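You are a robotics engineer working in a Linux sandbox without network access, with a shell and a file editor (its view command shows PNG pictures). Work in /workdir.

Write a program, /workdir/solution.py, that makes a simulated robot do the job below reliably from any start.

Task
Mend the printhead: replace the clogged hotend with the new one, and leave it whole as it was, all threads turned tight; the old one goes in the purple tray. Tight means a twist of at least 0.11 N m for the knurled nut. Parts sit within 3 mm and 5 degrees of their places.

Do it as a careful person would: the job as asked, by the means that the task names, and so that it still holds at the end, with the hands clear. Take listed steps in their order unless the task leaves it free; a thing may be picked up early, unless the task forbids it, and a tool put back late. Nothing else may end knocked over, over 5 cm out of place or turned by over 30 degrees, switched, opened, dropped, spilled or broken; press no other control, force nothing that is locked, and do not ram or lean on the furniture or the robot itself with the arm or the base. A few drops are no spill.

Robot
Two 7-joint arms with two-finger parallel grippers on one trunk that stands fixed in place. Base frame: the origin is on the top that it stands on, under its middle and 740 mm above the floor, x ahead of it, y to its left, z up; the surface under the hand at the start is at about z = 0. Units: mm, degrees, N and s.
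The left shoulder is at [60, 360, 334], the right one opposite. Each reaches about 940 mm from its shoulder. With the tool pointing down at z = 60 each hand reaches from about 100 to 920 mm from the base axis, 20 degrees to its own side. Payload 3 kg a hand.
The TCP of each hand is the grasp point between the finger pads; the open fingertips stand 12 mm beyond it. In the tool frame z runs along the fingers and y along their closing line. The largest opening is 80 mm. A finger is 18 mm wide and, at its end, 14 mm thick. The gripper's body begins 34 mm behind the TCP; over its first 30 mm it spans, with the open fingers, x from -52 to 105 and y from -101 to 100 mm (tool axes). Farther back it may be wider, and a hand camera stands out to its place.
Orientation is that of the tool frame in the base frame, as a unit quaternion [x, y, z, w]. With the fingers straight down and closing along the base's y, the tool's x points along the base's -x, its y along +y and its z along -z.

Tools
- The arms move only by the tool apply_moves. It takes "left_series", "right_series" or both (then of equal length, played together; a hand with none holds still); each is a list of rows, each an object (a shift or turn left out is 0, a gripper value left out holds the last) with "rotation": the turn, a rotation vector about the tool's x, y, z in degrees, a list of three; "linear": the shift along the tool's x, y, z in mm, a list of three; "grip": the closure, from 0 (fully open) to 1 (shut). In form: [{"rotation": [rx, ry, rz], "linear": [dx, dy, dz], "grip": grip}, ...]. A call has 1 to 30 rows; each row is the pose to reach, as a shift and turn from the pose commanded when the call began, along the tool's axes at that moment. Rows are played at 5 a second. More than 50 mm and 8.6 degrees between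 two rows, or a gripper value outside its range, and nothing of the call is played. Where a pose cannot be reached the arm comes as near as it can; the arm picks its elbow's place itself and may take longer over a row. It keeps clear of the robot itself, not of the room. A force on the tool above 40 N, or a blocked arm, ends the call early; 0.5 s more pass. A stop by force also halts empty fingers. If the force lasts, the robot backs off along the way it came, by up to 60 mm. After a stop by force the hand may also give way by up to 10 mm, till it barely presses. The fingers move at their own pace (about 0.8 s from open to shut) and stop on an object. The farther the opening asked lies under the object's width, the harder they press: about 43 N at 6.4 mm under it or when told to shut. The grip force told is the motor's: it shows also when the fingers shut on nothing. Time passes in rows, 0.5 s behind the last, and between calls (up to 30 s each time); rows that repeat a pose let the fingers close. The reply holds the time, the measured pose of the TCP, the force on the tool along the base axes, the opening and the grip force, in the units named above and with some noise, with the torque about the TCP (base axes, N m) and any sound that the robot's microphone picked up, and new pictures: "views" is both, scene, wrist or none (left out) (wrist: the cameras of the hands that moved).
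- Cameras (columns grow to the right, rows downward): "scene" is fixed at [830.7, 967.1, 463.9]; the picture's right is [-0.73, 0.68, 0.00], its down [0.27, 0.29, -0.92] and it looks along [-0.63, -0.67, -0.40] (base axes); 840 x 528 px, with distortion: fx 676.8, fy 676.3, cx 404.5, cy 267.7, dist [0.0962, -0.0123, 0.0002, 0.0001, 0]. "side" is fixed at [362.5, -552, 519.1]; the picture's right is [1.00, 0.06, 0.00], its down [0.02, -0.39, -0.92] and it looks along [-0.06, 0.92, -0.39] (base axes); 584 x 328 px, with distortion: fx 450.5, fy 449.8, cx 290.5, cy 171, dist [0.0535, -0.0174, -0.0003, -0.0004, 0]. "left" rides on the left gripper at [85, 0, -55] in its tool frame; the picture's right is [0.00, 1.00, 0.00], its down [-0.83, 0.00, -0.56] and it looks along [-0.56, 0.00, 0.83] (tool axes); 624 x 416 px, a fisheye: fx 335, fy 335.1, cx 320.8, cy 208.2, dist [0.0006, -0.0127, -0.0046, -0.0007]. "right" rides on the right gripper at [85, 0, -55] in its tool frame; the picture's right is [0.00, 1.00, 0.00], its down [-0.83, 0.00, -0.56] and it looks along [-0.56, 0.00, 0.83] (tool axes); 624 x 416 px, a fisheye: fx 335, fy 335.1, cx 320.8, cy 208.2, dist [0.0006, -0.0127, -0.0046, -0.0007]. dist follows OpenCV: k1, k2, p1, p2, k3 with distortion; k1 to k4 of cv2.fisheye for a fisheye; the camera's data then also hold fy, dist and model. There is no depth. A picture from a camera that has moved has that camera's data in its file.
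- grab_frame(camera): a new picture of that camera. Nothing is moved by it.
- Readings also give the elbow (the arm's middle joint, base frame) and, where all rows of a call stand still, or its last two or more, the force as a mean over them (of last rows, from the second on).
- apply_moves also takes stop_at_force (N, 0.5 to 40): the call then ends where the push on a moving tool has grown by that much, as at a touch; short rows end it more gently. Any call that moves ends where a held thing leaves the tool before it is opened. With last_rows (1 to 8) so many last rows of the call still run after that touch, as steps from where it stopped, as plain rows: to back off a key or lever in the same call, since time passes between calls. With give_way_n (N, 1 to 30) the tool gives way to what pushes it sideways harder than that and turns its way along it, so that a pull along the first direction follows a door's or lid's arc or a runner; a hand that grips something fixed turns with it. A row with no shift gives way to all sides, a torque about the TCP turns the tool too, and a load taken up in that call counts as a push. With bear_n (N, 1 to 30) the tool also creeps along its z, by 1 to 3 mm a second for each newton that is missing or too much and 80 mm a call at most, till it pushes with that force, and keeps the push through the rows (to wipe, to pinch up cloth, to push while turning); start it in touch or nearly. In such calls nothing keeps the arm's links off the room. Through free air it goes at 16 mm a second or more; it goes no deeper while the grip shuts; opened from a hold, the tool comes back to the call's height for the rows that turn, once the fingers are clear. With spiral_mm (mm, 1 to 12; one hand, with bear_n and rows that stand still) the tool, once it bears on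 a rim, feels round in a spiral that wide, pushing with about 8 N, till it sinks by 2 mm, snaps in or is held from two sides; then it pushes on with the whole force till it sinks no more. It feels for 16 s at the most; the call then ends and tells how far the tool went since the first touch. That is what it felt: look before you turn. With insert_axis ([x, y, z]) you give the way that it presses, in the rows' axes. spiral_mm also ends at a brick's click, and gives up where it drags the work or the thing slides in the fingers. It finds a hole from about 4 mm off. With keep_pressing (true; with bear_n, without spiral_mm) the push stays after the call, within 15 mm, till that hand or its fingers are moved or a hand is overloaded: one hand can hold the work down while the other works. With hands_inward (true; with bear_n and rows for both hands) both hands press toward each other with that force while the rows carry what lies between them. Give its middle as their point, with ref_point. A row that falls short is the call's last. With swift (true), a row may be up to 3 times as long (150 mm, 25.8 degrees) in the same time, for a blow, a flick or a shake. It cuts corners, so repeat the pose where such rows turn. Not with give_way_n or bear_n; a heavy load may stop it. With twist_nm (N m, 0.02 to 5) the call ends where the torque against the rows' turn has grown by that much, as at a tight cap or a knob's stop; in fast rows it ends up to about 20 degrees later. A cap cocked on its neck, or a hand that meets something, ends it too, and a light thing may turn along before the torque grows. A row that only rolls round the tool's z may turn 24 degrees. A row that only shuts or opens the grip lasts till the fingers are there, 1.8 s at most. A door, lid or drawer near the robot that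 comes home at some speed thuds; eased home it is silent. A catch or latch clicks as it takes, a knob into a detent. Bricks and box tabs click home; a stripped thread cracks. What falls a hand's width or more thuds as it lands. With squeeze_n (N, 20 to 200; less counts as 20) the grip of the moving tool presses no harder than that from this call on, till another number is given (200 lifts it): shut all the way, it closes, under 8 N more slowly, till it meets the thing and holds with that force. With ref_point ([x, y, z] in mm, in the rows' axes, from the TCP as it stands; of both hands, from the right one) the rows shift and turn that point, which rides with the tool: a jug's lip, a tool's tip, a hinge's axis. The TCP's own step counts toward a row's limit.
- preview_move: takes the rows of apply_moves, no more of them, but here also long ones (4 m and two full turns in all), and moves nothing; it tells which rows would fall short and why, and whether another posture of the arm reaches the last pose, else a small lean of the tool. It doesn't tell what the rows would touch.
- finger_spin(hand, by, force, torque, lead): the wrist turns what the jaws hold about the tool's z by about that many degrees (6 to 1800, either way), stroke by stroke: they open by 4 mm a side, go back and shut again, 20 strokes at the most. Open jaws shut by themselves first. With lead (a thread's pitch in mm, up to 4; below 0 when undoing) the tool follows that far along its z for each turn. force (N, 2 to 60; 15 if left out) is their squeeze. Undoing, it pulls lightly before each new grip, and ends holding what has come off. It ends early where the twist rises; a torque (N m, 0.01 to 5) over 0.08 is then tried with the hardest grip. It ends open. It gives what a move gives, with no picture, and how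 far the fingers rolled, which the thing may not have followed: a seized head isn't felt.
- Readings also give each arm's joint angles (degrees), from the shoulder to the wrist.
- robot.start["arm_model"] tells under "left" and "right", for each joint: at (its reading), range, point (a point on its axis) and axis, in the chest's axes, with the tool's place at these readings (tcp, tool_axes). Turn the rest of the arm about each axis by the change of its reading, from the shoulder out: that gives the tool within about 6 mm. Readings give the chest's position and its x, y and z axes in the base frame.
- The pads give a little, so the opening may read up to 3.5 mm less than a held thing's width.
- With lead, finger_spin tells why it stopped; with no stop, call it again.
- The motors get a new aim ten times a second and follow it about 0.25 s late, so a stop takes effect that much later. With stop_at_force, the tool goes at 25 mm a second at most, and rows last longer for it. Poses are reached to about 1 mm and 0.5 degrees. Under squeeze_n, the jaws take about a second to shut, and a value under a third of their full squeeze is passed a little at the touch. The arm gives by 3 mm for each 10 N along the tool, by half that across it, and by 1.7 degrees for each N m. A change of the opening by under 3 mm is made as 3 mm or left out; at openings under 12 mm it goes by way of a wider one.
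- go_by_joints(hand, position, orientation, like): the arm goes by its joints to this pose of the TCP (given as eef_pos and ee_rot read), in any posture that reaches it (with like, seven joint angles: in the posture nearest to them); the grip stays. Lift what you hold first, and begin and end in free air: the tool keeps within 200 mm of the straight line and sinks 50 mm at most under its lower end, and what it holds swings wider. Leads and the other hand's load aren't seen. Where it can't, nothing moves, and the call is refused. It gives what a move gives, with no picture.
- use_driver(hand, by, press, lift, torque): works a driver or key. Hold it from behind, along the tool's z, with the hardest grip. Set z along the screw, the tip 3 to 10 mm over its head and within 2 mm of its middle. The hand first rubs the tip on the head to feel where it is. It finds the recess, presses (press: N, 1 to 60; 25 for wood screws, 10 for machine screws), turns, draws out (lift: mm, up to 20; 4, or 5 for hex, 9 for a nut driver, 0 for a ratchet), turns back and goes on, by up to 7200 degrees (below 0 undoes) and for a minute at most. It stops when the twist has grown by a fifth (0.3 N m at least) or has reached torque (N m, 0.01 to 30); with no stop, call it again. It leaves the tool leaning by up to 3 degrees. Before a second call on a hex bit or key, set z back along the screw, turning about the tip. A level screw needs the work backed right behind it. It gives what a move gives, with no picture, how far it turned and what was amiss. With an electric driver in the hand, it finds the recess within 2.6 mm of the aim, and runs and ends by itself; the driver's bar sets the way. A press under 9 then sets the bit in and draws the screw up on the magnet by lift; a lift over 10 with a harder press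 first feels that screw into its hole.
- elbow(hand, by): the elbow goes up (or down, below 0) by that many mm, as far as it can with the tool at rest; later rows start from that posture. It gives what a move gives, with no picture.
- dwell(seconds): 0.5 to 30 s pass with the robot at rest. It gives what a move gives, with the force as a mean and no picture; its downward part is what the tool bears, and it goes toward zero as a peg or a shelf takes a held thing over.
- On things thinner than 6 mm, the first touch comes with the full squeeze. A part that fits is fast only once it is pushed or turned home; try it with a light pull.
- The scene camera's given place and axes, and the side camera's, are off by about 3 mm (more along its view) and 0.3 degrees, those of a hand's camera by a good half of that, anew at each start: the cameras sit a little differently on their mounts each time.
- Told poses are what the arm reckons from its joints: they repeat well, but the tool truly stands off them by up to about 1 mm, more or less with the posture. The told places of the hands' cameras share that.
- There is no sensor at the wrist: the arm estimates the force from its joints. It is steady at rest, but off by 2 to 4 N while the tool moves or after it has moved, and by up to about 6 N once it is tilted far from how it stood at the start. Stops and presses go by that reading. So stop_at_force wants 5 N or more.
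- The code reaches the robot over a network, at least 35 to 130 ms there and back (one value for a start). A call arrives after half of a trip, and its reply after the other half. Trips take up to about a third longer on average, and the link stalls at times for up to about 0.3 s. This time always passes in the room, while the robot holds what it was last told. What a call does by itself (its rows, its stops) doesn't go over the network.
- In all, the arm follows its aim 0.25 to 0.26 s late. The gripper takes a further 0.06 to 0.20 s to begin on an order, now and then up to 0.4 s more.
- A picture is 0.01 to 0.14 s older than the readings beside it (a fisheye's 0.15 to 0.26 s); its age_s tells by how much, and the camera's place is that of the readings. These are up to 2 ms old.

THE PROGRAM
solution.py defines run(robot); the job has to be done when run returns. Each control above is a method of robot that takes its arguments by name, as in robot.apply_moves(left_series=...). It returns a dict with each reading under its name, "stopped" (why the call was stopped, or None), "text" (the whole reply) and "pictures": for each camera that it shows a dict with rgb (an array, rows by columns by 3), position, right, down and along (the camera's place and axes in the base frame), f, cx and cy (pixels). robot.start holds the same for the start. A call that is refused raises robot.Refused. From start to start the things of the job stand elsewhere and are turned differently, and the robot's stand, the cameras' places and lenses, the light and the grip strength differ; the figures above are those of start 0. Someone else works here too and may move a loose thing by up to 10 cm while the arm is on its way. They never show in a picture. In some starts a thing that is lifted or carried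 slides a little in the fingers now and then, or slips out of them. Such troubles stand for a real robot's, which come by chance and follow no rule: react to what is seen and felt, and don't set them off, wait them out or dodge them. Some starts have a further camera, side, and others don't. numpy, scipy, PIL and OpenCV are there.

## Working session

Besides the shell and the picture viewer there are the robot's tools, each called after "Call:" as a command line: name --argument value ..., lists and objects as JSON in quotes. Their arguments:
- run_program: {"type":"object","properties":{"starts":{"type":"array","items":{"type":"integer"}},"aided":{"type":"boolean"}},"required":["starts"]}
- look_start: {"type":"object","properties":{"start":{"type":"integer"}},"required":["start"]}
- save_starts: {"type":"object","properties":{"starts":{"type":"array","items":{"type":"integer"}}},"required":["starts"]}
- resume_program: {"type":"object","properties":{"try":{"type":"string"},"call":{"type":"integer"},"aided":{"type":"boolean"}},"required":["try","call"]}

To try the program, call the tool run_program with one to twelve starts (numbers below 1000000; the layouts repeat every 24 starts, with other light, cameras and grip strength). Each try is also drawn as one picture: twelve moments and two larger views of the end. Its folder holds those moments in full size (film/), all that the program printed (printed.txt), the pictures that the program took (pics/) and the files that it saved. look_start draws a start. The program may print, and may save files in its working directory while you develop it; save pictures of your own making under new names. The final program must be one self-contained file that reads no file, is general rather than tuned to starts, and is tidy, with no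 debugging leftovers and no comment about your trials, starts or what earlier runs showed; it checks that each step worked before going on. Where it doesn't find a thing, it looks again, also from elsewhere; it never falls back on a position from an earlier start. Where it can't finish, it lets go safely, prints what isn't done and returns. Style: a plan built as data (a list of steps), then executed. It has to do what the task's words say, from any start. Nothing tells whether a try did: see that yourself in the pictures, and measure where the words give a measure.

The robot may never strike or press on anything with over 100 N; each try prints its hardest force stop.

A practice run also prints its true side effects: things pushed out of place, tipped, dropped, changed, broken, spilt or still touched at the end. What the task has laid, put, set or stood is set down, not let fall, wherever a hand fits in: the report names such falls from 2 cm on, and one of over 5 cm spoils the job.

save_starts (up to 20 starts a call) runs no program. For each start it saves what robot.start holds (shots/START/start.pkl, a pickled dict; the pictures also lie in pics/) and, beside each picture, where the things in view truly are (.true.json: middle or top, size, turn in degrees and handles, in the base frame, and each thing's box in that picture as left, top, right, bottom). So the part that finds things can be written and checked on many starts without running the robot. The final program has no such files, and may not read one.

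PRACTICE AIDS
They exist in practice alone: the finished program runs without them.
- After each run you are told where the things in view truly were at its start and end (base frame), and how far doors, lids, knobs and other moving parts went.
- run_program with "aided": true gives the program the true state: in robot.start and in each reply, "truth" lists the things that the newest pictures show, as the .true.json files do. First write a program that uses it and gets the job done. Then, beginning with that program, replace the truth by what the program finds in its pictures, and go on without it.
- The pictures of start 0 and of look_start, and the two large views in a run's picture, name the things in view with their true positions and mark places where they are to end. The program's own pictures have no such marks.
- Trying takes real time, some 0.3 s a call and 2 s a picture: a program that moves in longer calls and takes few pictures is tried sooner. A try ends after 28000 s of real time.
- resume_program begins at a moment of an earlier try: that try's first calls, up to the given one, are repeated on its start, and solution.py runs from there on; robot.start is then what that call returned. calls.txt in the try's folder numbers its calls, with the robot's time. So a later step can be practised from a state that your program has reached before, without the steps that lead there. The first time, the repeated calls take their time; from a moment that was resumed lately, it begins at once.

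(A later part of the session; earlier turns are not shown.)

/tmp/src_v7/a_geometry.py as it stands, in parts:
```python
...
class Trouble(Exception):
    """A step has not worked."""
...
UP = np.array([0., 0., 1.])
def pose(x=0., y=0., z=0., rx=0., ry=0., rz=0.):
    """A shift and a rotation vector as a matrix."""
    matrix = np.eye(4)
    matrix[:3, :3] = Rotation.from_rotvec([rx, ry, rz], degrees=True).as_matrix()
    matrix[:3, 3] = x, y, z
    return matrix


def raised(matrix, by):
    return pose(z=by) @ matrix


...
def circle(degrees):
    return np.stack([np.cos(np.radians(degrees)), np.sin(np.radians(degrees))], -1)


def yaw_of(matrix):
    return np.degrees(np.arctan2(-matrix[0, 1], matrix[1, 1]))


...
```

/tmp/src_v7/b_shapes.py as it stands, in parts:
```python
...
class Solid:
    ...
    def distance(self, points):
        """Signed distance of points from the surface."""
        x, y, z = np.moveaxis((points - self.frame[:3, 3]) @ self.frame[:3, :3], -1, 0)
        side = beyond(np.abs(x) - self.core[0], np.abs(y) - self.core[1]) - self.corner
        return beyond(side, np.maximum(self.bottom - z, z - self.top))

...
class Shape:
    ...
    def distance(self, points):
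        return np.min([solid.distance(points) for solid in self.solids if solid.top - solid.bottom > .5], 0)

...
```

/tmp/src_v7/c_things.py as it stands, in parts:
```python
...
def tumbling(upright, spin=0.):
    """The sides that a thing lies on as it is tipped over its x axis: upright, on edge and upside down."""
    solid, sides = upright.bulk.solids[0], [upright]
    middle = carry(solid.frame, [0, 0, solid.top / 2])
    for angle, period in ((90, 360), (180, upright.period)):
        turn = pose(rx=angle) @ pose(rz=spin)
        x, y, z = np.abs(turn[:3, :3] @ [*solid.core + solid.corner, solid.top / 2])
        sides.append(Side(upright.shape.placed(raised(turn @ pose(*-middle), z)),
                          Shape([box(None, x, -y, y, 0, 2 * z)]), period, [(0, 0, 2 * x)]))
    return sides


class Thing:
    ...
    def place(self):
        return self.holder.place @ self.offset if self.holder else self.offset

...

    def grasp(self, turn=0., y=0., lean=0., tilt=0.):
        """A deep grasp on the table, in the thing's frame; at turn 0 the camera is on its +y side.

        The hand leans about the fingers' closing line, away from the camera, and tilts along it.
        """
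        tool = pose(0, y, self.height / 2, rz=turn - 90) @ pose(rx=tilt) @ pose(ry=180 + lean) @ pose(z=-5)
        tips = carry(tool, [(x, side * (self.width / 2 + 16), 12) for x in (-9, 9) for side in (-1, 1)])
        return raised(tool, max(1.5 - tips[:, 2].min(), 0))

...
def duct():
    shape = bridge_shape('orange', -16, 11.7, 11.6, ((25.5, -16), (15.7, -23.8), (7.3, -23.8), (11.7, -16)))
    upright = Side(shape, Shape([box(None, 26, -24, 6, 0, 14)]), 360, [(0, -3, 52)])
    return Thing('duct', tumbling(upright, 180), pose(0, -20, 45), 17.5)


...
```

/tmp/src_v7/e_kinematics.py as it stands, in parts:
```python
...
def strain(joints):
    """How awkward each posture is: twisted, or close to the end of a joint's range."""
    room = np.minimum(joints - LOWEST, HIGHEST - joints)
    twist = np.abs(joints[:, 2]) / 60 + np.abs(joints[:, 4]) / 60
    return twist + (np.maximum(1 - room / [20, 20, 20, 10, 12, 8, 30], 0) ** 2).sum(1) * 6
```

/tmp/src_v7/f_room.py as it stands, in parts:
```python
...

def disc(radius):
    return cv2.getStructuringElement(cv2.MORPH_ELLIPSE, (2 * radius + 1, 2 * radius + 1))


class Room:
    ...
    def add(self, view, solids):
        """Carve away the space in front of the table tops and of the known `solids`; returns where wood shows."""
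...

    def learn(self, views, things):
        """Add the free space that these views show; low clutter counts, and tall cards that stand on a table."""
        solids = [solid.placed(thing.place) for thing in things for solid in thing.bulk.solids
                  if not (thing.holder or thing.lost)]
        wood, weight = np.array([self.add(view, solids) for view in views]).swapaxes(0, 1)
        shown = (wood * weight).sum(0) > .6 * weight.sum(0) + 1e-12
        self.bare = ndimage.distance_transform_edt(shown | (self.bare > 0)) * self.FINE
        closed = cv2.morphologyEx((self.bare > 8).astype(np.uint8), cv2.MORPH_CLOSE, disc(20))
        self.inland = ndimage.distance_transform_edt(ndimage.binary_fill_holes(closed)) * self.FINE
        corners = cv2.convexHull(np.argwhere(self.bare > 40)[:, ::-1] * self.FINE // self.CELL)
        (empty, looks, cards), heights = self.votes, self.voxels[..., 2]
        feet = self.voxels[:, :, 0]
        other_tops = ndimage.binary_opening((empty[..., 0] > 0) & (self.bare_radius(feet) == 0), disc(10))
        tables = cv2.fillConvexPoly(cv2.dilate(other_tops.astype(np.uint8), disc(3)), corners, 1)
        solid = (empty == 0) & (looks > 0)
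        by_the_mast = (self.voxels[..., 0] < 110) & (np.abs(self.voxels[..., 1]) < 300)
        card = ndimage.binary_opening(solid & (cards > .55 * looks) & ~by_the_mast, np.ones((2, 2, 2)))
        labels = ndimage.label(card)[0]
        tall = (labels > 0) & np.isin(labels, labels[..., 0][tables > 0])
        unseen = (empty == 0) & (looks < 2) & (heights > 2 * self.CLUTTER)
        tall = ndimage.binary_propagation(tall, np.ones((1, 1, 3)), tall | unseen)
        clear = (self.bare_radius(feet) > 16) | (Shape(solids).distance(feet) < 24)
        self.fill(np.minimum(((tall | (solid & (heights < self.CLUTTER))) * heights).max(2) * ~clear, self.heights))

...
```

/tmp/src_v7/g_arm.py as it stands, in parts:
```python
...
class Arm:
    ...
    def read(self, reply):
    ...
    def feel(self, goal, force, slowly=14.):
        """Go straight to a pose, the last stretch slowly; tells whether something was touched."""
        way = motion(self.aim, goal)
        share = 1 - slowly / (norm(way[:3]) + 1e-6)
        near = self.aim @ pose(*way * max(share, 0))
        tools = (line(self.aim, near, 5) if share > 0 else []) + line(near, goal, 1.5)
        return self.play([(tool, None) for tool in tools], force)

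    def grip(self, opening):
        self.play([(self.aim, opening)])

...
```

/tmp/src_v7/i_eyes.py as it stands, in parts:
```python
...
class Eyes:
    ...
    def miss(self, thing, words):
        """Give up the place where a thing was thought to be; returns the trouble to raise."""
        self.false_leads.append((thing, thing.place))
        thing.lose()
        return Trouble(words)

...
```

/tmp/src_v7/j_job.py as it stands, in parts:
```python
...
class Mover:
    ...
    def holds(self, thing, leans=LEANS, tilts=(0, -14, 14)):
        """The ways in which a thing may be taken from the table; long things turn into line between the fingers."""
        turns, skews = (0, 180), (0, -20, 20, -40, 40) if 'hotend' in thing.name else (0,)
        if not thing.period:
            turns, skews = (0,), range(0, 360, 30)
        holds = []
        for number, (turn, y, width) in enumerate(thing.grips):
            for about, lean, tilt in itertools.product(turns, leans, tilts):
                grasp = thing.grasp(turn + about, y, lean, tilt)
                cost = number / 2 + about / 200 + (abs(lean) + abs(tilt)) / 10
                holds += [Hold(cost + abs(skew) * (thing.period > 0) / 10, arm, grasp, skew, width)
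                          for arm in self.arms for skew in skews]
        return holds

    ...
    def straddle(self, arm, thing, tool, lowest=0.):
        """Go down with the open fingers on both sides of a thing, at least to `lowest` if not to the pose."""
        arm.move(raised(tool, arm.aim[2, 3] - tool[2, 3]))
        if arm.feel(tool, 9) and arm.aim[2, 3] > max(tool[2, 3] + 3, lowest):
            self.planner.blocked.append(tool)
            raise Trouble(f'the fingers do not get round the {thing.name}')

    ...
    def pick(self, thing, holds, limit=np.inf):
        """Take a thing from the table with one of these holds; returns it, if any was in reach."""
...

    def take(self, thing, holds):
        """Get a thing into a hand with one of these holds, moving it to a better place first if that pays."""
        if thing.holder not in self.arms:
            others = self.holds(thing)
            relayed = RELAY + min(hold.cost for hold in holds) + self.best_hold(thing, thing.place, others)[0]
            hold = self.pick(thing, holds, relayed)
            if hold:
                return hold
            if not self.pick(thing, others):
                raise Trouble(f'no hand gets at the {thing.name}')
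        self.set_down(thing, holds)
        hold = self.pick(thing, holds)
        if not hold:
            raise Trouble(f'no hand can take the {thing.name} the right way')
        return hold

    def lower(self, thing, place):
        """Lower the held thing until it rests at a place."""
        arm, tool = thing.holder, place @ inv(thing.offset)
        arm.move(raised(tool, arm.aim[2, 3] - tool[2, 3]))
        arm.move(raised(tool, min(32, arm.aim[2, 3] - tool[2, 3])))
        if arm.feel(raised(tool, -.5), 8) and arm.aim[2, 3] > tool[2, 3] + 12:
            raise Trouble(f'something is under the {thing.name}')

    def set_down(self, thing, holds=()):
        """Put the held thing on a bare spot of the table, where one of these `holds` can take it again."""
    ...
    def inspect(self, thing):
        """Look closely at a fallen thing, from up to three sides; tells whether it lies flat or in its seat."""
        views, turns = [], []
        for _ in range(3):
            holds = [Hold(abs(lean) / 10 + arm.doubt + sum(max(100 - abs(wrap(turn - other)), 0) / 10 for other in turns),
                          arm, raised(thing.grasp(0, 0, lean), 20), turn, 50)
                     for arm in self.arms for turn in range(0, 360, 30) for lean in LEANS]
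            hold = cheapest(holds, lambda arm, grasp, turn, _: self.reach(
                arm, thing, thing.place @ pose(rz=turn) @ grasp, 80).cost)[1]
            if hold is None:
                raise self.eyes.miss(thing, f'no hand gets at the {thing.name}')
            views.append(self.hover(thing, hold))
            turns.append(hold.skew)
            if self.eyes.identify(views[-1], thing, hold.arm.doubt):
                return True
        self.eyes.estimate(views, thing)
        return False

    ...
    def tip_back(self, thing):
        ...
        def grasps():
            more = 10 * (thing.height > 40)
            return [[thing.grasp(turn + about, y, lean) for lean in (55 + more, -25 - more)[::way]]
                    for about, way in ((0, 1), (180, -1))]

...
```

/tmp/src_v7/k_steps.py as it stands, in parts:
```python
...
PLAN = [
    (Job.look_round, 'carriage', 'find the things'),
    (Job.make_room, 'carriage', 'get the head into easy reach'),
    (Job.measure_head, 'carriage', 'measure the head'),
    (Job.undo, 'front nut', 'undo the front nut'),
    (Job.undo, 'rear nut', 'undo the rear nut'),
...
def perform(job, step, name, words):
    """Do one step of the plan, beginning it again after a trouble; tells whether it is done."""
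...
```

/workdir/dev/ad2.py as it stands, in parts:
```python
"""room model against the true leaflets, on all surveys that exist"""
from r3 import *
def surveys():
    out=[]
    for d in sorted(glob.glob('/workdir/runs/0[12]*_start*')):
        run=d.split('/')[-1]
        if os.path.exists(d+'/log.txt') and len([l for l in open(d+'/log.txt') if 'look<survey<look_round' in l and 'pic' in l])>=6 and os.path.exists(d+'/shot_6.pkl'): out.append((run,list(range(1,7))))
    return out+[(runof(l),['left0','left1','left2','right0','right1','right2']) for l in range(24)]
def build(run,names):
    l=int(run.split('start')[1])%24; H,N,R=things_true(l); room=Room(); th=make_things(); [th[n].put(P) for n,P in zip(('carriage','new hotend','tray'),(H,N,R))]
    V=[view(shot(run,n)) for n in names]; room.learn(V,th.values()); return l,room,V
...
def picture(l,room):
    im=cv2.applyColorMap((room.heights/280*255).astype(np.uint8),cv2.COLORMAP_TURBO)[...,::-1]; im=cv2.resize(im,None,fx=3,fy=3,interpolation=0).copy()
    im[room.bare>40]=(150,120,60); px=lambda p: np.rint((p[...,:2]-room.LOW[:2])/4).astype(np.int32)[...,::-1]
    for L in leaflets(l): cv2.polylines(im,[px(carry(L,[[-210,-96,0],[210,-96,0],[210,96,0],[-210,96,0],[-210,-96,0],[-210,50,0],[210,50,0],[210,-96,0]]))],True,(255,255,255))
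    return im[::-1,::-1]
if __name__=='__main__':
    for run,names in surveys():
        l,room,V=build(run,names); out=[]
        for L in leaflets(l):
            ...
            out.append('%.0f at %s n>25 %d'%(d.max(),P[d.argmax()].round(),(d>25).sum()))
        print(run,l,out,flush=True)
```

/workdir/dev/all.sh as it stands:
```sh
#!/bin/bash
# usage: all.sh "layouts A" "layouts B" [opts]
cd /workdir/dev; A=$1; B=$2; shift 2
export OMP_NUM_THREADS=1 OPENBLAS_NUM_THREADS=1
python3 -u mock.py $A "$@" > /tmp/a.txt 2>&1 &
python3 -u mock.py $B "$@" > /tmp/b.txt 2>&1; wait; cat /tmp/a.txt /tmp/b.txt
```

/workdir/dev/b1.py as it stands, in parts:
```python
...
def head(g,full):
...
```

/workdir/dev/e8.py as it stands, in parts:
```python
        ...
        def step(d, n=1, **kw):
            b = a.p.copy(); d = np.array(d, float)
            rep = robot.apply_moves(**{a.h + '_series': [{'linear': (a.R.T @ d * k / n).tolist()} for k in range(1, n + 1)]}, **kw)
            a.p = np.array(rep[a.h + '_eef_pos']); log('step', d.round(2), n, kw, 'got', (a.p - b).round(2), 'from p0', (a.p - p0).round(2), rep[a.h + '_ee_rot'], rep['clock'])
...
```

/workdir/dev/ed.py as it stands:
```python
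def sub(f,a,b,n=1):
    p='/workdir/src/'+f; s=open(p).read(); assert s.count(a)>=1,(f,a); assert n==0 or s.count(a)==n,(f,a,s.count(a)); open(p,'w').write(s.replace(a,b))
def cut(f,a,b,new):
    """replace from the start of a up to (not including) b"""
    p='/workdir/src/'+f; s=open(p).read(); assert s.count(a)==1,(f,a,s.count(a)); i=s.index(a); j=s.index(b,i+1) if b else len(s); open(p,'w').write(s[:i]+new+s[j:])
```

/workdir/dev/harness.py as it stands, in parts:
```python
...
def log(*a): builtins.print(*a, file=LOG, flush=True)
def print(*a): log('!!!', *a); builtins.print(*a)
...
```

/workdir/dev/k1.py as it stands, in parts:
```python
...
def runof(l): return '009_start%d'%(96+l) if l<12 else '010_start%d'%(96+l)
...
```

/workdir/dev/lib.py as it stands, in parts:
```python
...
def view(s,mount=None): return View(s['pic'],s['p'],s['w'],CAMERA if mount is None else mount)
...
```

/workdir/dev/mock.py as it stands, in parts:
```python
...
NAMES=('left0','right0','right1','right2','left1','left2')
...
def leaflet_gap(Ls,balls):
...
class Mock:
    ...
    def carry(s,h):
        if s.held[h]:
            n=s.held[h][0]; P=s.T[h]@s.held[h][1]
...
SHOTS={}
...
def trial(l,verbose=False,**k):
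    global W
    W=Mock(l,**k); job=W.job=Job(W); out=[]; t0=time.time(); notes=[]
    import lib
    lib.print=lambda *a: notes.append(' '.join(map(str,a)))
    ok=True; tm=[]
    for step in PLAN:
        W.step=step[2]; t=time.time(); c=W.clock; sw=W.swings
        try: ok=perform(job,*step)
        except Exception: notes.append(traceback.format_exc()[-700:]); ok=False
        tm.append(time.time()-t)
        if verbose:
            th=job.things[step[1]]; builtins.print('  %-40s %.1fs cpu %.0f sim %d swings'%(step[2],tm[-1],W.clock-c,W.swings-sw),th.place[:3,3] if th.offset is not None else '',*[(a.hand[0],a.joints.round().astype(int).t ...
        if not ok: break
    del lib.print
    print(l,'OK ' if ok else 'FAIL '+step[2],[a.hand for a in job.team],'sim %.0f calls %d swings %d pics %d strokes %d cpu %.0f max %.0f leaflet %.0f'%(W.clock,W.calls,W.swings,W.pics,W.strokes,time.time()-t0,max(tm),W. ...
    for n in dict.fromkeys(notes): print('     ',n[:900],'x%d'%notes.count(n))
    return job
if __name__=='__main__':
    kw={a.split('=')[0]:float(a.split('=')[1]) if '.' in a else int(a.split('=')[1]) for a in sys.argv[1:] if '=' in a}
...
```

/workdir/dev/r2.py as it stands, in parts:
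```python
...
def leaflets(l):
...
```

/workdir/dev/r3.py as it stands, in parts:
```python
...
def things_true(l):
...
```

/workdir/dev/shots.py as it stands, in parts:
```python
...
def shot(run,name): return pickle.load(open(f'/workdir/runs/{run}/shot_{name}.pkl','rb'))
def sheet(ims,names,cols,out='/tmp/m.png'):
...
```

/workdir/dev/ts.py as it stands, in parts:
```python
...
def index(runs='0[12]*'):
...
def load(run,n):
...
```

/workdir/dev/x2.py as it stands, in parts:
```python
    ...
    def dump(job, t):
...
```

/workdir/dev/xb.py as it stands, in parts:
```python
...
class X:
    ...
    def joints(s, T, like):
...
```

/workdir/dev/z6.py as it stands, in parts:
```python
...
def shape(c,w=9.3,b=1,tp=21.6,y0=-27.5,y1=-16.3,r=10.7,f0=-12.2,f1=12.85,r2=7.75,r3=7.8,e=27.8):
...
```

```bash
cd /workdir/dev; python3 - <<'EOF'
from ed import *
sub('f_room.py', '''def disc(radius):''', '''def easel(xs, shares, ahead=0):
    """Points on the leaning board of a leaflet's easel, or in front of it."""
    return np.array([(x, 146 * share - 96 - ahead, 265 * share) for x in xs for share in shares])


def disc(radius):''')
sub('f_room.py', '''    def learn(self, views, things):''', '''    def boards(self):
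        """The voxels of the two easels that fit best; their shaded sides can pass for wood in a view."""
        def mean(layers, points):
            cells = np.rint(points / self.CELL + [24, 24, -.5]).astype(int)
            return sum(layers[k, i:i + len(feet), j:j + feet.shape[1]] for i, j, k in cells) / len(points)

        (empty, looks, cards), feet = self.votes, self.voxels[:, :, 0, :2]
        along, up, yaws = np.linspace(-200, 200, 9), np.linspace(.05, .95, 7), range(0, 360, 3)
        on = np.r_[easel(along, up), easel((-200, 200), up), [(x, y, 5) for x in along for y in (0, 85)]]
        beside = np.r_[easel((-228, 228), up), easel(along[::2], up, 30), [(x, 114, 5) for x in along[::2]],
                       [(x, y, 5) for x in (-228, 228) for y in (-40, 20, 80)]]
        card, free = (np.pad(np.moveaxis(layers, 2, 0), ((0, 0), (24, 24), (24, 24))).copy()
                      for layers in (1.5 * (cards - 2 * empty) / (looks + 1), np.minimum(empty, 1)))
        scores = np.array([mean(card, carry(pose(rz=yaw), on)) + mean(free, carry(pose(rz=yaw), beside))
                           for yaw in yaws])
        found = np.zeros(empty.shape, bool)
        for _ in range(2):
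            k, i, j = np.unravel_index(scores.argmax(), scores.shape)
            x, y, z = np.moveaxis(carry(inv(pose(*feet[i, j], rz=yaws[k])), self.voxels), 3, 0)
            found |= (scores.max() > .9) & (np.abs(x) < 210) & (y < 56) & (z < (y + 96) * 265 / 146)
            scores[:, norm(feet - feet[i, j], axis=2) < 200] = 0
        return found & ((empty < 2) | (2 * empty <= looks))

    def learn(self, views, things):''')
sub('f_room.py', "tall = ndimage.binary_propagation(tall, np.ones((1, 1, 3)), tall | unseen)", "tall = ndimage.binary_propagation(tall, np.ones((1, 1, 3)), tall | unseen) | self.boards()")
s=open('ad2.py').read()
s=s.replace("""    for run,names in surveys():
        l,room,V""","""    old={r:h for r,l,v,h,b in pickle.load(open('/tmp/votes.pkl','rb'))}
    for run,names in surveys()[int(sys.argv[1])::2]:
        l,room,V""").replace("for L in leaflets(l):\n            P=skin","for L in leaflets(l)[:1]:\n            P=skin").replace("print(run,l,out,flush=True)","""H=things_true(l)[0]; feet=room.voxels[:,:,0]; add=(room.heights-old[run]>30)&(norm(feet[...,:2]-H[:2,3],axis=2)<420)
        false=add&np.array([[leaflet_gap(leaflets(l),np.r_[f[:2],h,0][None])>20 if a else False for f,h,a in zip(*r)] for r in zip(feet,room.heights,add)])
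        print(run[:3],l,*out,'added',add.sum(),'false',false.sum(),flush=True)""").replace("from r3 import *","from mock import leaflet_gap,_learn\nfrom r3 import *\nRoom.learn=_learn")
open('ad2.py','w').write(s)
EOF
(python3 ad2.py 0 & python3 ad2.py 1; wait) | sed 's/\. / /g; s/\.\]/]/g' > /tmp/o.txt; wc -l /tmp/o.txt; awk '$3>17 || $NF>0' /tmp/o.txt | sort -k2,2n | cut -c1-90
```

```text
72 /tmp/o.txt
015 4 7 at [ 179 -448  265] n>25 0 added 81 false 39
018 6 18 at [395 -24 265] n>25 0 added 74 false 1
025 6 18 at [395 -24 265] n>25 0 added 62 false 0
021 8 12 at [ 245 -328  265] n>25 0 added 16 false 9
010 12 14 at [403  51 265] n>25 0 added 7 false 1
015 12 14 at [403  51 265] n>25 0 added 5 false 1
010 13 6 at [ 184 -268  265] n>25 0 added 166 false 163
010 14 49 at [ 145 -423  265] n>25 5 added 9 false 0
010 16 17 at [617  16 265] n>25 0 added 16 false 6
023 19 12 at [608 369 193] n>25 0 added 31 false 1
010 20 added 0 false 0
015 20 added 0 false 0
017 20 added 242 false 242
018 20 added 0 false 0
```

```bash
cd /workdir/dev; cat > ad6.py <<'EOF'
from ad2 import *
old={r:h for r,l,v,h,b in pickle.load(open('/tmp/votes.pkl','rb'))}; ims=[]; S=dict(surveys())
for run in sys.argv[1:]:
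    l,room,V=build(run,S[run]); im=picture(l,room).copy(); add=cv2.resize((room.heights-old[run]>30).astype(np.uint8),None,fx=3,fy=3,interpolation=0)[::-1,::-1]
    cv2.drawContours(im,cv2.findContours(add.copy(),cv2.RETR_LIST,1)[0],-1,(255,0,255),1); H=things_true(l)[0]
    cv2.circle(im,(int(479-(H[1,3]+960)/4),int(329-(H[0,3]+260)/4)),10,(0,255,0),2); ims.append(im)
sheet(ims,sys.argv[1:],2)
EOF
python3 ad6.py 017_start164 010_start109 015_start124 025_start270
```

```text
(no output)
```

View /tmp/m.png

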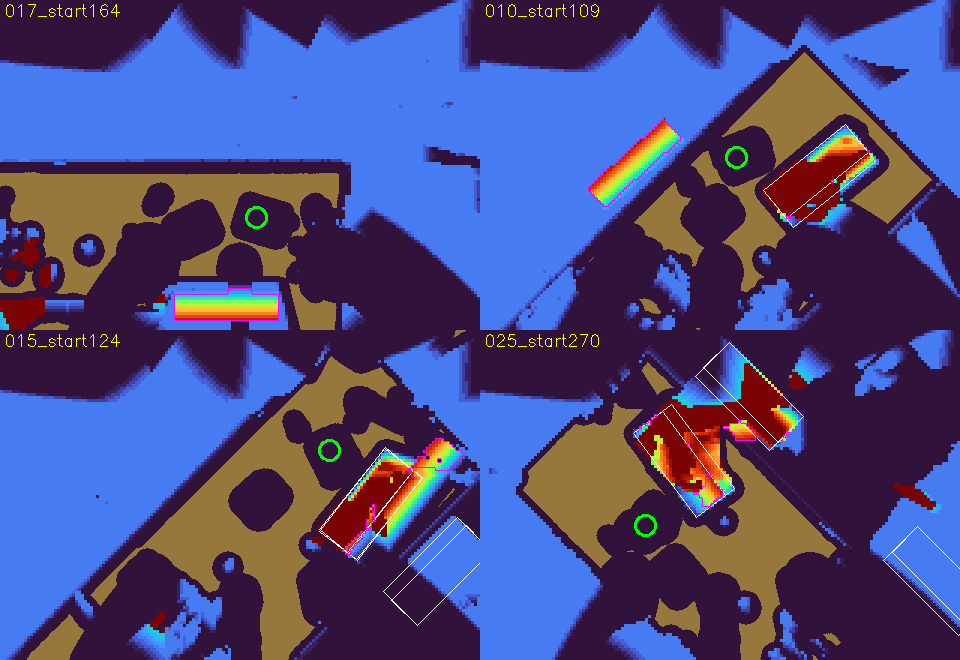

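```bash
cd /workdir/dev; python3 - <<'EOF'
from ed import *
sub('f_room.py', '''    def boards(self):
        """The voxels of the two easels that fit best; their shaded sides can pass for wood in a view."""''', '''    def boards(self, tables):
        """The voxels of up to two easels on the `tables`, as wholes: in one view a shaded side can pass for wood."""''')
sub('f_room.py', "for yaw in yaws])\n        found", "for yaw in yaws]) * tables\n        found")
sub('f_room.py', "(scores.max() > .9)", "(scores.max() > 1)")
sub('f_room.py', "self.boards()", "self.boards(tables)")
EOF
(python3 ad2.py 0 & python3 ad2.py 1; wait) | sed 's/\. / /g; s/\.\]/]/g' > /tmp/o.txt; wc -l /tmp/o.txt; awk '$3>17 || $NF>1' /tmp/o.txt | sort -k2,2n | cut -c1-90; grep -A60 "step 11" ../runs/025_start271/log.txt | grep -v "match best" | cut -c1-180 | sed -n 8,30p;  grep -A2 "^329 " ../runs/025_start271/log.txt | head -1 | cut -c150-600
```

```text
72 /tmp/o.txt
018 6 18 at [395 -24 265] n>25 0 added 74 false 1
025 6 18 at [395 -24 265] n>25 0 added 62 false 0
010 14 49 at [ 145 -423  265] n>25 5 added 9 false 0
010 16 20 at [617  16 265] n>25 0 added 10 false 0
010 18 19 at [793 -50 265] n>25 0 added 10 false 1
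018 18 21 at [793 -50 265] n>25 0 added 8 false 0
010 20 added 0 false 0
015 20 added 0 false 0
017 20 added 0 false 0
018 20 added 0 false 0
      pic 32 look<hover<visit
        sightings new hotend [([173.0, 380.0, -0.0], 60)]
311 629.5  0+ 4s r rise<travel<approach [197.8 368.6 155.3] n4 e[-0.2  0.2 -0.2] F [ 0  2 -1] w 33.9 0.0 [ 40  72  65  63 -37  77 -57]
312 631.8  1+ 6s r go<swing<travel [516.  254.5 417.2] e[ 1.4 -0.9  1.5] F [ 0  0 -1] w 33.9 0.0 [ 23  60  65  38 -18  91 -39]
 row 3 (right hand): the force on the tool changed by as much as was asked; the commanded pose now lies on the row's line, as far along as the tool got
```

```bash
cd /workdir/dev; grep -A110 "step 11" ../runs/025_start271/log.txt | grep -v "match best" | cut -c1-170 | sed -n 2,36p; grep -n "match best" ../runs/025_start271/log.txt | wc -l; sed -n '/^359 /,/step 12/p' ../runs/025_start271/log.txt | grep -v "match best" | cut -c1-150 | grep -E "close_on|let_go|sinks|!!!|feel"
```

```text
302 607.2  0+ 3s r rise<travel<approach [ 81.9 168.1 154.8] n4 e[0.9 0.1 0.2] F [ 0  1 -1] w 30.8 0.0 [ 19  34  68 129 -45  47 -12]
303 608.8  1+ 6s r go<swing<travel [247.  130.6 202.2] e[ 0.  -0.3  0.1] F [-1  2 -1] w 30.8 0.1 [ 20  14  55 128 -36  53 -12]
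304 612.0  0+12s r go<swing<travel [455.6 381.2 198.8] e[-0.7  0.8  0.4] dq[ 1. -1. -5.  0.  5. -1. -1.] F [-1  1  0] w 30.8 0.1 [ 44  68  42  43 -34  65 -37]
305 613.4  0+ 5s r go<swing<travel [197.7 368.7 155.6] e[-0.3  0.1  0.6] dq[ 1. -2. -3. -0.  3. -1. -1.] F [ 1  1 -2] w 30.8 0.1 [ 40  73  65  63 -38  78 -57]
307 614.6  0+ 4s r move<hover<visit [197.7 368.8  60.5] n3 e[-0.5  0.1 -0.4] F [0 0 0] w 33.9 0.0 [ 42  81  62  61 -41  72 -59]
308 615.4  0+ 4s r grip<look<hover [198.1 368.4  60.1] n1 e[ 0.2  0.2 -0.2] F [ 0  0 -1] w 33.9 0.1 [ 42  81  62  61 -41  72 -59]
      pic 32 look<hover<visit
        sightings new hotend [([173.0, 380.0, -0.0], 60)]
311 629.5  0+ 4s r rise<travel<approach [197.8 368.6 155.3] n4 e[-0.2  0.2 -0.2] F [ 0  2 -1] w 33.9 0.0 [ 40  72  65  63 -37  77 -57]
312 631.8  1+ 6s r go<swing<travel [516.  254.5 417.2] e[ 1.4 -0.9  1.5] F [ 0  0 -1] w 33.9 0.0 [ 23  60  65  38 -18  91 -39]
313 635.3  0+13s r go<swing<travel [234.5 309.2  67.1] e[0.8 0.3 0.7] F [ 0  1 -1] w 33.9 0.0 [62 59  4 70 37 77 78]
314 637.0  0+ 5s r go<swing<travel [200.5 370.5 153.8] e[-0.1  0.2 -1.2] F [ 0  1 -1] w 33.9 0.0 [63 55  8 67 46 75 79]
316 638.2  0+ 4s r move<hover<visit [200.9 370.3  61. ] n3 e[ 0.5 -0.1 -0.7] F [0 1 0] w 42.7 0.1 [63 66  9 62 45 72 76]
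317 639.8  0+ 5s r grip<look<hover [200.9 370.6  60.6] n1 e[ 0.3  0.2 -0.4] F [ 0  1 -1] w 42.7 0.2 [63 66  9 61 45 72 76]
      pic 33 look<hover<visit
        sightings new hotend []
319 643.0  3+11s r move<straddle<pick [204.8 369.1  59.7] n1 e[-0.5  0.   0.1] F [ 0  1 -1] w 42.7 0.1 [63 66  9 60 45 73 76]
320 646.5  0+12s r feel<straddle<pick [204.4 369.4  22.9] n15 e[ 0.7 -0.2 -0.3] F [-1  1  2] w 42.7 0.1 [63 72  9 56 44 72 75]
321 647.7  0+ 6s r grip<close_on<pick [204.9 369.6  22.9] n1 e[ 0.5  0.2 -0.6] F [1 2 2] w 18.2 22.6 [63 72  9 56 44 72 74]
323 659.0  0+ 8s r rise<approach<set_down [204.3 368.8 155.2] n6 e[ 0.1 -0.6  0. ] F [ 0  2 -1] w 18.2 22.1 [62 56 10 66 44 76 80]
322
359 736.6  0+22s r feel<lower<set_down [272.6 237.8  24.6] n14 e[ 1.6 -1.  -1.2] F [ 0 -1  5] w 18.5 23.0 [ 56  81  17  36   9 109  50]
360 738.0  0+ 8s r grip<let_go<set_down [272.5 237.6  24.4] n1 e[ 1.5 -1.1 -1. ] F [ 0  1 -1] w 28.3 0.1 [ 56  81  17  36   9 109  50]
379 768.2  0+17s l feel<straddle<pick [245.8 218.4  22.1] n15 e[-0.4  0.4 -0.6] F [-1  0  2] w 35.7 0.1 [ 46  18   9 160 122  -3 -37]
380 769.1  0+ 6s l grip<close_on<pick [245.9 218.4  22.1] n1 e[-0.5  0.3 -0.6] F [-1  0  2] w 20.6 19.0 [ 46  18   9 160 122  -3 -37]
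392 786.2  0+17s l feel<sinks<thread_on [367.3 564.4 110.9] n11 e[-0.2 -0.3  0.2] F [ 1 -1  1] w 20.6 18.9 [-43  -1   9 162   0  20  87]
393 790.5  0+27s l feel<sinks<thread_on [367.6 563.6  58.6] n19 e[ 0.6 -0.1 -2.5] F [ 1 -5  7] w 20.6 18.9 [-40  10   4 160  -9  10  94]
394 792.0  0+10s l grip<let_go<put_on [367.5 563.6  58.6] n1 e[ 0.6 -0.  -2.5] F [0 0 2] w 30.8 0.2 [-40  10   4 160  -9  10  94]
```

```bash
cd /workdir/dev; python3 - <<'EOF'
from ed import *
sub('g_arm.py', '''    def grip(self, opening):''', '''    def descend(self, goal, force, lowest):
        """Feel down to a pose; tells whether the tool got under `lowest`. The arm's friction can pass for a touch."""
        return any(not self.feel(goal, force + more) or self.aim[2, 3] < lowest for more in (0, 4, 8))

    def grip(self, opening):''')
sub('j_job.py', "        if arm.feel(tool, 9) and arm.aim[2, 3] > max(tool[2, 3] + 3, lowest):", "        if not arm.descend(tool, 9, max(tool[2, 3] + 3, lowest)):")
sub('j_job.py', "        if arm.feel(raised(tool, -.5), 8) and arm.aim[2, 3] > tool[2, 3] + 12:", "        if not arm.descend(raised(tool, -.5), 8, tool[2, 3] + 12):")
sub('j_job.py', "            for about, lean, tilt in itertools.product(turns, leans, tilts):", "            slim = max(width, thing.width) <= thing.height\n            for about, lean, tilt in itertools.product(turns, leans, tilts if slim else (0,)):")
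sub('e_kinematics.py', '''    """How awkward each posture is: twisted, or close to the end of a joint's range."""''', '''    """How awkward each posture is: twisted, stretched, or close to the end of a joint's range."""''')
sub('e_kinematics.py', "    twist = np.abs(joints[:, 2]) / 60 + np.abs(joints[:, 4]) / 60\n", "    twist = np.abs(joints[:, 2]) / 60 + np.abs(joints[:, 4]) / 60 + np.maximum(50 - joints[:, 3], 0) / 8\n")
EOF
awk '/^3 FAIL/{exit} {print}' /tmp/mk/slip7.txt | grep -vE "route|aloft|leaflet" | tail -8 | cut -c1-200;  grep -A12 "^3 FAIL" /tmp/mk/slip7.txt | grep Trying | cut -c1-200; grep -B6 -A5 "^5 FAIL" /tmp/mk/slip7.txt | grep -vE "route|aloft" | cut -c1-200; grep -E "^(19|21|22|23) " /tmp/mk/slip7.txt | cut -c1-100
```

```text
  take off the grille                      1.6s cpu 29 sim 7 swings [420.24 476.28   0.  ] ('l', [-7, 11, -3, 155, 2, 15, -70])
  take off the fan                         4.5s cpu 23 sim 2 swings [542.17 647.4    0.  ] ('l', [-34, 30, 3, 124, -3, 26, 41])
  take off the shroud                      11.2s cpu 28 sim 4 swings [206.    48.04   0.  ] ('l', [69, 10, -3, 164, 4, 6, 42])
  take off the cooling duct                4.7s cpu 28 sim 4 swings [590.18 551.79   0.  ] ('l', [-50, 33, 28, 123, -30, 31, -20])
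  take off the neck clamp                  4.5s cpu 29 sim 6 swings [410.69 380.67   0.  ] ('l', [5, 5, -8, 164, 4, 11, -86])
  put the clogged hotend in the purple tray 54.3s cpu 120 sim 36 swings [ 81.01 166.22   3.5 ] ('r', [29, 45, 55, 126, -60, 42, 27])
  put in the new hotend                    283.4s cpu 467 sim 150 swings [349.73 624.1   34.  ] ('l', [54, 35, -87, 153, 59, 41, 77])
  put on the neck clamp                    103.7s cpu 278 sim 71 swings [433.72 678.31   0.  ] ('l', [-52, 10, 10, 133, 7, 44, 36])
      Trying to take off the grille: the grille slipped out of the fingers x1
      Trying to take off the neck clamp: the clamp slipped out of the fingers x1
      Trying to put the clogged hotend in the purple tray: the old hotend slipped out of the fingers x1
      Trying to put in the new hotend: the new hotend slipped out of the fingers x5
      Trying to put on the neck clamp: the clamp slipped out of the fingers x4
      Trying to put on the neck clamp: no hand gets at the clamp x4
  put the clogged hotend in the purple tray 18.8s cpu 30 sim 5 swings [237.04 -10.98   3.5 ] ('l', [61, 13, 3, 153, -3, 14, -43])
  put in the new hotend                    1.3s cpu 25 sim 2 swings [ 460.4  -141.89   34.  ] ('l', [57, 32, -6, 106, 5, 42, -24])
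  put on the neck clamp                    7.5s cpu 34 sim 7 swings [ 466.76 -161.12   45.  ] ('l', [48, 34, 5, 101, -4, 44, -18])
  put on the cooling duct                  6.0s cpu 1 sim 0 swings [ 351.55 -178.41    0.  ] ('l', [48, 31, 5, 101, -3, 47, -18])
5 FAIL put on the cooling duct ['left'] sim 426 calls 243 swings 72 pics 39 strokes 18 cpu 140 max 56 leaflet 50 carried s [14.  0.  0.] top 172 slid 
      Trying to take off the shroud: the shroud slipped out of the fingers x1
      Trying to take off the cooling duct: the duct slipped out of the fingers x1
      Trying to put on the cooling duct: no hand gets at the duct x8
  find the things                          6.1s cpu 29 sim 13 swings [272. 298.   0.] ('r', [37, 8, 20, 93, -1, 119, 2])
  get the head into easy reach             2.1s cpu 0 sim 0 swings [272. 298.   0.] ('r', [37, 8, 20, 93, -1, 119, 2])
19 FAIL put on the grille ['left'] sim 877 calls 536 swings 163 pics 82 strokes 18 cpu 331 max 102 l
21 OK  ['right'] sim 715 calls 381 swings 64 pics 56 strokes 42 cpu 101 max 19 leaflet 35 carried s 
22 OK  ['right'] sim 677 calls 355 swings 51 pics 54 strokes 42 cpu 95 max 17 leaflet 38 carried s [
23 OK  ['right'] sim 719 calls 387 swings 70 pics 56 strokes 42 cpu 96 max 19 leaflet 59 carried s [
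```

```bash
cd /workdir/dev; python3 - <<'EOF'
from ed import *
sub('c_things.py', '''    def grasp(self, turn=0., y=0., lean=0., tilt=0.):
        """A deep grasp on the table, in the thing's frame; at turn 0 the camera is on its +y side.
''', '''    def grasp(self, turn, y, width, lean=0., tilt=0.):
        """A deep grasp on the table, in the thing's frame; at turn 0 the camera is on its +y side.
''')
sub('c_things.py', "side * (self.width / 2 + 16), 12)", "side * (width / 2 + 16), 12)")
sub('c_things.py', "period, [(0, 0, 2 * x)]))", "period, [(90, 0, 2 * y), (0, 0, 2 * x)]))")
sub('c_things.py', "360, [(0, -3, 52)])", "360, [(0, -3, 52), (90, -9, 30)])")
sub('j_job.py', "            slim = max(width, thing.width) <= thing.height\n", "")
sub('j_job.py', "tilts if slim else (0,)):", "tilts if width <= thing.height else (0,)):")
sub('j_job.py', "thing.grasp(turn + about, y, lean, tilt)", "thing.grasp(turn + about, y, width, lean, tilt)")
sub('j_job.py', "thing.grasp(0, 0, lean)", "thing.grasp(0, 0, 0, lean)")
sub('j_job.py', "thing.grasp(turn + about, y, lean) for", "thing.grasp(turn + about, y, width, lean) for")
import re,glob,numpy as np
for run in sorted(glob.glob('/workdir/runs/02[45]_*')):
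    L=[(float(m[1]),float(m[2])) for m in re.finditer(r'==== step.*clock (\S+) real (\d+)',open(run+'/log.txt').read())]; L=np.array(L)
    T=np.arange(0,L[-1,1],600); print(run[-12:],(600/np.diff(np.interp(T,L[:,1],L[:,0]))).round(1))
EOF
grep -n "\.width\b" ../src/*.py | grep -v "hold.width\|nut.width" | cut -c1-170; ls -l --time-style=full-iso /tmp/mk/slip7.txt; top -bn1 | head -12
```

```text
024_start240 [ 4.1  7.2  9.8  2.7  2.5  3.1 11.2 11.2  5.5]
024_start243 [3.8 7.1 8.2 2.4 2.1 3.2 7.4 6.9 4.7]
024_start246 [4.5 7.2 8.6]
024_start249 [ 4.1  7.9 10.3  2.8  2.6  7.9  8.4  8.4  5.2]
025_start270 [ 5.  10.1 10.2 10.6  4. ]
025_start271 [ 5.3  8.4 10.6 11.6  3.4  3.4  4.9  5.3  6.2 17.8 17.8 17.8  7. ]
025_start278 [ 5.   9.6 11.6 12.7  4.7  3.5  5.4 11.  11.3  9.4  7. ]
025_start281 [ 5.2  9.6 14.3 14.3  2.6  3.3  4.5  5.1  7.3  7.7  7.3]
../src/c_things.py:84:        self.width, self.height = side.grips[0][2] if side.grips else 0, side.bulk.solids[0].top
../src/j_job.py:56:        opening = opening or (arm.opening if arm.load else thing.width) + 12
../src/j_job.py:125:        return [Hold(turn / 200, arm, thing.square_grasp(turn), skew, thing.width)
../src/k_steps.py:34:        holds = [Hold(-lean / 10, arm, self.head.square_grasp(0) @ pose(ry=lean), 0, self.head.width)
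../src/k_steps.py:123:        self.eyes.follow_head(self.worker.look(thing.width + (8 if thing.width < 30 else 12)))
../src/k_steps.py:138:        self.close_on(arm, thing, thing.place @ pose(rz=skew), thing.width)
../src/k_steps.py:189:            view = arm.look(max(thing.width + 9, 40))
-rw-r--r-- 1 agent agent 92437 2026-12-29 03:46:36.074969723 +0000 /tmp/mk/slip7.txt
top - 05:04:38 up 19:56,  0 users,  load average: 0.61, 1.29, 0.80
Tasks: 80 total, 1 running, 79 sleep, 0 d-sleep, 0 stopped, 0 zombie
%Cpu(s):  0.0 us,  2.3 sy,  0.0 ni, 95.3 id,  0.0 wa,  0.0 hi,  0.0 si,  2.3 st 
MiB Mem :   3984.7 total,   3252.6 free,    342.5 used,    619.1 buff/cache     
MiB Swap:      0.0 total,      0.0 free,      0.0 used.   3642.2 avail Mem 

  PID USER      PR  NI    VIRT    RES    SHR S  %CPU  %MEM     TIME+ COMMAND
12656 agent     20   0    8484   5600   3348 R   4.9   0.1   0:00.01 top
    1 root      10 -10   69088  14836   9956 S   0.0   0.4   5:12.72 process_a+
    2 root      20   0       0      0      0 S   0.0   0.0   0:00.02 kthreadd
    3 root      20   0       0      0      0 S   0.0   0.0   0:00.00 pool_work+
    4 root       0 -20       0      0      0 I   0.0   0.0   0:00.00 kworker/R+
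```

```bash
cd /workdir/dev; ./all.sh "6" "5 18" slip=0.15 tip=1 move=2 | cut -c1-170
```

```text
6 FAIL put on the neck clamp ['right'] sim 556 calls 330 swings 104 pics 48 strokes 33 cpu 136 max 50 leaflet 22 carried s [25.3  0.   0. ] top 185 slid 
      Trying to undo the rear nut: the rear nut slipped out of the fingers x1
      Trying to take off the neck clamp: the clamp slipped out of the fingers x1
      Trying to put on the neck clamp: the clamp slipped out of the fingers x1
      Trying to put on the neck clamp: no hand gets at the clamp x7
5 FAIL put on the cooling duct ['left'] sim 426 calls 243 swings 72 pics 39 strokes 18 cpu 121 max 49 leaflet 50 carried s [14.  0.  0.] top 172 slid 
      Trying to take off the shroud: the shroud slipped out of the fingers x1
      Trying to take off the cooling duct: the duct slipped out of the fingers x1
      Trying to put on the cooling duct: no hand gets at the duct x8
18 OK  ['left'] sim 1185 calls 657 swings 166 pics 98 strokes 42 cpu 233 max 82 leaflet 28 carried s [54.6  0.   0. ] top 170 slid [69. 37.]
      Trying to take off the grille: the grille slipped out of the fingers x1
      Trying to put in the new hotend: the new hotend slipped out of the fingers x1
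      Trying to put on the grille: the grille slipped out of the fingers x3
```

```bash
cd /workdir/dev; python3 - <<'EOF'
s=open('mock.py').read()
s=s.replace("    del lib.print\n","    del lib.print\n    if not ok: job.shifts=None; pickle.dump((W,job,PLAN.index(step)),open('/tmp/mk/fail_%d.pkl'%l,'wb'))\n")
s=s.replace("if __name__=='__main__':","""def reload(l):
    global W
    import __main__; __main__.Mock=Mock
    W,job,k=pickle.load(open('/tmp/mk/fail_%d.pkl'%l,'rb')); job.shifts=itertools.cycle((0,20,-12)); W.slip=0; runof(l); [SHOTS.setdefault((l,n),shot(runof(l),n)) for n in NAMES]; return W,job,PLAN[k]
if __name__=='__main__':""")
open('mock.py','w').write(s)
EOF
./all.sh "6" "5" slip=0.15 tip=1 move=2 | grep FAIL | cut -c1-100; cat > mk3.py <<'EOF'
from mock import *
W,job,step=reload(int(sys.argv[1])); t=job.things[step[1]]
print(t.name,'side',[s is t.side for s in t.sides],t.place[:3,3],'yaw',yaw_of(t.place),t.lost,t.fallen,t.holder,'blocked',len(job.planner.blocked))
print([(o.name,round(float(o.distance(t.place[None,:3,3]+5*UP)[0]))) for o in job.things.values() if o is not t and not o.holder],'room',job.planner.room.distance(t.place[None,:3,3]+[[0,0,10],[0,0,60],[0,0,150]]))
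try: step[0](job,t)
except Exception: traceback.print_exc(limit=-4)
EOF
python3 mk3.py 5 2>&1 | cut -c1-200; python3 mk3.py 6 2>&1 | cut -c1-200
```

```text
6 FAIL put on the neck clamp ['right'] sim 556 calls 330 swings 104 pics 48 strokes 33 cpu 176 max 6
5 FAIL put on the cooling duct ['left'] sim 426 calls 243 swings 72 pics 39 strokes 18 cpu 161 max 6
Traceback (most recent call last):
  File "/workdir/src/k_steps.py", line 169, in thread_on
    self.stand_up(thing)
    ~~~~~~~~~~~~~^^^^^^^
  File "/workdir/src/j_job.py", line 338, in stand_up
    self.tip_back(thing)
    ~~~~~~~~~~~~~^^^^^^^
  File "/workdir/src/j_job.py", line 323, in tip_back
    hold = self.take(thing, [Hold(0, arm, grasp, skew, width) for grasp, _ in grasps()
  File "/workdir/src/j_job.py", line 201, in take
    raise Trouble(f'no hand gets at the {thing.name}')
lib.Trouble: no hand gets at the duct
duct side [False, False, True] [ 351.55 -178.41    0.  ] yaw -105.68743587144078 False False None blocked 0
[('carriage', 57), ('tray', 131), ('shroud', 145), ('fan', 273), ('grille', 221), ('rear nut', 202), ('front nut', 128)] room [45.82 45.82 45.82]
Traceback (most recent call last):
  File "/workdir/src/k_steps.py", line 169, in thread_on
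    self.stand_up(thing)
    ~~~~~~~~~~~~~^^^^^^^
  File "/workdir/src/j_job.py", line 338, in stand_up
    self.tip_back(thing)
    ~~~~~~~~~~~~~^^^^^^^
  File "/workdir/src/j_job.py", line 323, in tip_back
    hold = self.take(thing, [Hold(0, arm, grasp, skew, width) for grasp, _ in grasps()
  File "/workdir/src/j_job.py", line 201, in take
    raise Trouble(f'no hand gets at the {thing.name}')
lib.Trouble: no hand gets at the clamp
clamp side [False, True, False] [173.29  66.56   0.  ] yaw -107.71340202275685 False False None blocked 0
[('carriage', 167), ('tray', 81), ('duct', 81), ('shroud', 331), ('fan', 38), ('grille', 262), ('rear nut', 17), ('front nut', 29)] room [125.65 131.51 158.71]
```

```bash
cd /workdir/dev; python3 - <<'EOF'
from ed import *
cut('j_job.py', '''        turns, skews = (0, 180), (0, -20, 20, -40, 40) if 'hotend' ''', '''            for about, lean, tilt in''', '''        holds = []
        for number, (turn, y, width) in enumerate(thing.grips):
            turns, skews = (0, 180), (0, -20, 20, -40, 40) if width <= 30 else (0,)
            if not thing.period:
                turns, skews = (0,), range(0, 360, 30)
''')
sub('j_job.py', '''            if not self.pick(thing, others):
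                raise Trouble(f'no hand gets at the {thing.name}')
''', '''            if not self.pick(thing, others):
                raise self.hemmed_in(thing)
''')
sub('j_job.py', '''    def take(self, thing, holds):''', '''    def hemmed_in(self, thing):
        """For a thing that no hand gets at: move a part that lies next to it away; returns the trouble to raise."""
        loose = [(other.distance(thing.place[:3, 3] + 5 * UP), other) for other in self.things.values()
                 if other.seat is not None and other is not thing and not (other.holder or other.lost)]
        for distance, other in sorted(loose, key=lambda pair: pair[0]):
            if distance < thing.radius + 35 and self.pick(other, self.holds(other)):
                self.set_down(other)
                return Trouble(f'the {other.name} was in the way')
        return self.eyes.miss(thing, f'no hand gets at the {thing.name}')

    def take(self, thing, holds):''')
sub('j_job.py', """            if hold is None:
                raise self.eyes.miss(thing, f'no hand gets at the {thing.name}')
            views.append""", """            if hold is None:
                raise self.hemmed_in(thing)
            views.append""")
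sub('j_job.py', """        if hold is None:
            raise self.eyes.miss(thing, f'no hand gets at the {thing.name}')
        arm, tool""", """        if hold is None:
            raise self.hemmed_in(thing)
        arm, tool""")
s=open('mk3.py').read()
s=s.replace("try: step[0](job,t)\nexcept Exception: traceback.print_exc(limit=-4)","print(perform(job,*step))")
open('mk3.py','w').write(s)
EOF
python3 mk3.py 5 2>&1 | cut -c1-200 | tail -6 & python3 mk3.py 6 2>&1 | cut -c1-200 | tail -6; wait
```

```text
Trying to put on the cooling duct: no hand gets at the duct
Trying to put on the cooling duct: no hand gets at the duct
Trying to put on the cooling duct: no hand gets at the duct
Trying to put on the cooling duct: no hand gets at the duct
Trying to put on the cooling duct: no hand gets at the duct
False
clamp side [False, True, False] [173.29  66.56   0.  ] yaw -107.71340202275685 False False None blocked 0
[('carriage', 167), ('tray', 81), ('duct', 81), ('shroud', 331), ('fan', 38), ('grille', 262), ('rear nut', 17), ('front nut', 29)] room [125.65 131.51 158.71]
Trying to put on the neck clamp: the rear nut was in the way
True
```

```bash
cd /workdir/dev; cat > mk4.py <<'EOF'
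from mock import *
W,job,step=reload(5); t=job.things[step[1]]; R=job.planner.room
print([round(leaflet_gap(W.L,np.r_[t.place[:2,3],z,0][None])) for z in (10,60,150,250)],[yaw_of(L) for L in W.L],job.head.place[:2,3],yaw_of(job.head.place))
i,j=((t.place[:2,3]-R.LOW[:2])/12).astype(int)
for r in (R.heights[i-14:i+8,j-18:j+6]/10).astype(int): print(' '.join('%2d'%x if x else ' .' for x in r))
EOF
python3 mk4.py
```

```text
[58, 79, 122, 170] [np.float64(138.0)] [ 460.44 -142.38] -162.0
28 28 28 28 28  4  3  3  3  4  .  .  .  .  .  .  .  .  .  .  .  .  .  .
28 28 28 28 28 28 28 25 24 10 12  .  .  .  .  .  .  .  .  .  .  .  .  .
28 28 28 28 28 28 28 28 28 28 13 15  .  .  .  .  .  .  .  .  .  .  .  .
28 28 28 28 28 28 28 28 28 28 28 28 28 18  .  .  .  .  .  .  .  .  .  .
28 28 28 28 28 28 28 28 28 28 28 28 28 28 28  .  .  .  .  .  .  .  .  .
28 28 28 28 28 28 28 28 28 28 28 28 28 28 28 28  .  .  .  .  .  .  .  .
28 28 28 28 28 28 28 28 28 28 28 28 28 28 28 28 28  .  .  .  .  .  .  .
28 28 28 28 28 28 28 28 28 28 28 28 28 28 28 28 28 28  .  .  .  .  .  .
28 28 28 28 28 28 28 28 28 28 28 28 28 28 28 28 28 28  .  .  .  .  .  .
28 28 28 28 28 28 28 28 28 28 28 28 28 28 28 28 28 28  .  .  .  .  .  .
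28 28 28 28 28 28 28 28 28 28 28 28 28 28 28 28 28  .  .  .  .  .  .  .
28 28 28 28 28 28 28 28 28 28 28 28 28 28 28 28  .  .  .  .  .  .  .  .
28 28 28 28 28 28 28 28 28 28 28 28 28 28 28  .  .  .  .  .  .  .  .  .
28 28 28 28 28 28 28 28 28 28 28 28 28 28  .  .  .  .  .  .  .  .  .  .
28 28 28 28 28 28 28 28 28 28 28 28 28 28  .  .  .  .  .  .  .  .  .  .
28 28 28 28 28 28 28 28 28 28 28 28 28  .  .  .  .  .  .  .  .  .  .  .
28 28 28 28 28 28 28 28 28 28 28 28  .  .  .  .  .  .  .  .  .  .  .  .
28 28 28 28 28 28 28 28 28 28 28  .  .  .  .  .  .  .  .  .  .  .  .  .
28 28 28 28 28 28 28 28 28 28  .  .  .  .  .  .  .  .  .  .  .  .  .  .
28 28 28 28 28 28 28 28 28  .  .  .  .  .  .  .  .  .  .  .  .  .  .  .
21 17 13 28 28 28 28 28  .  .  .  .  .  .  .  .  .  .  .  .  .  .  .  .
17 15 10  6  5  3  .  .  .  .  .  .  .  .  .  .  .  .  .  .  .  .  .  .
```

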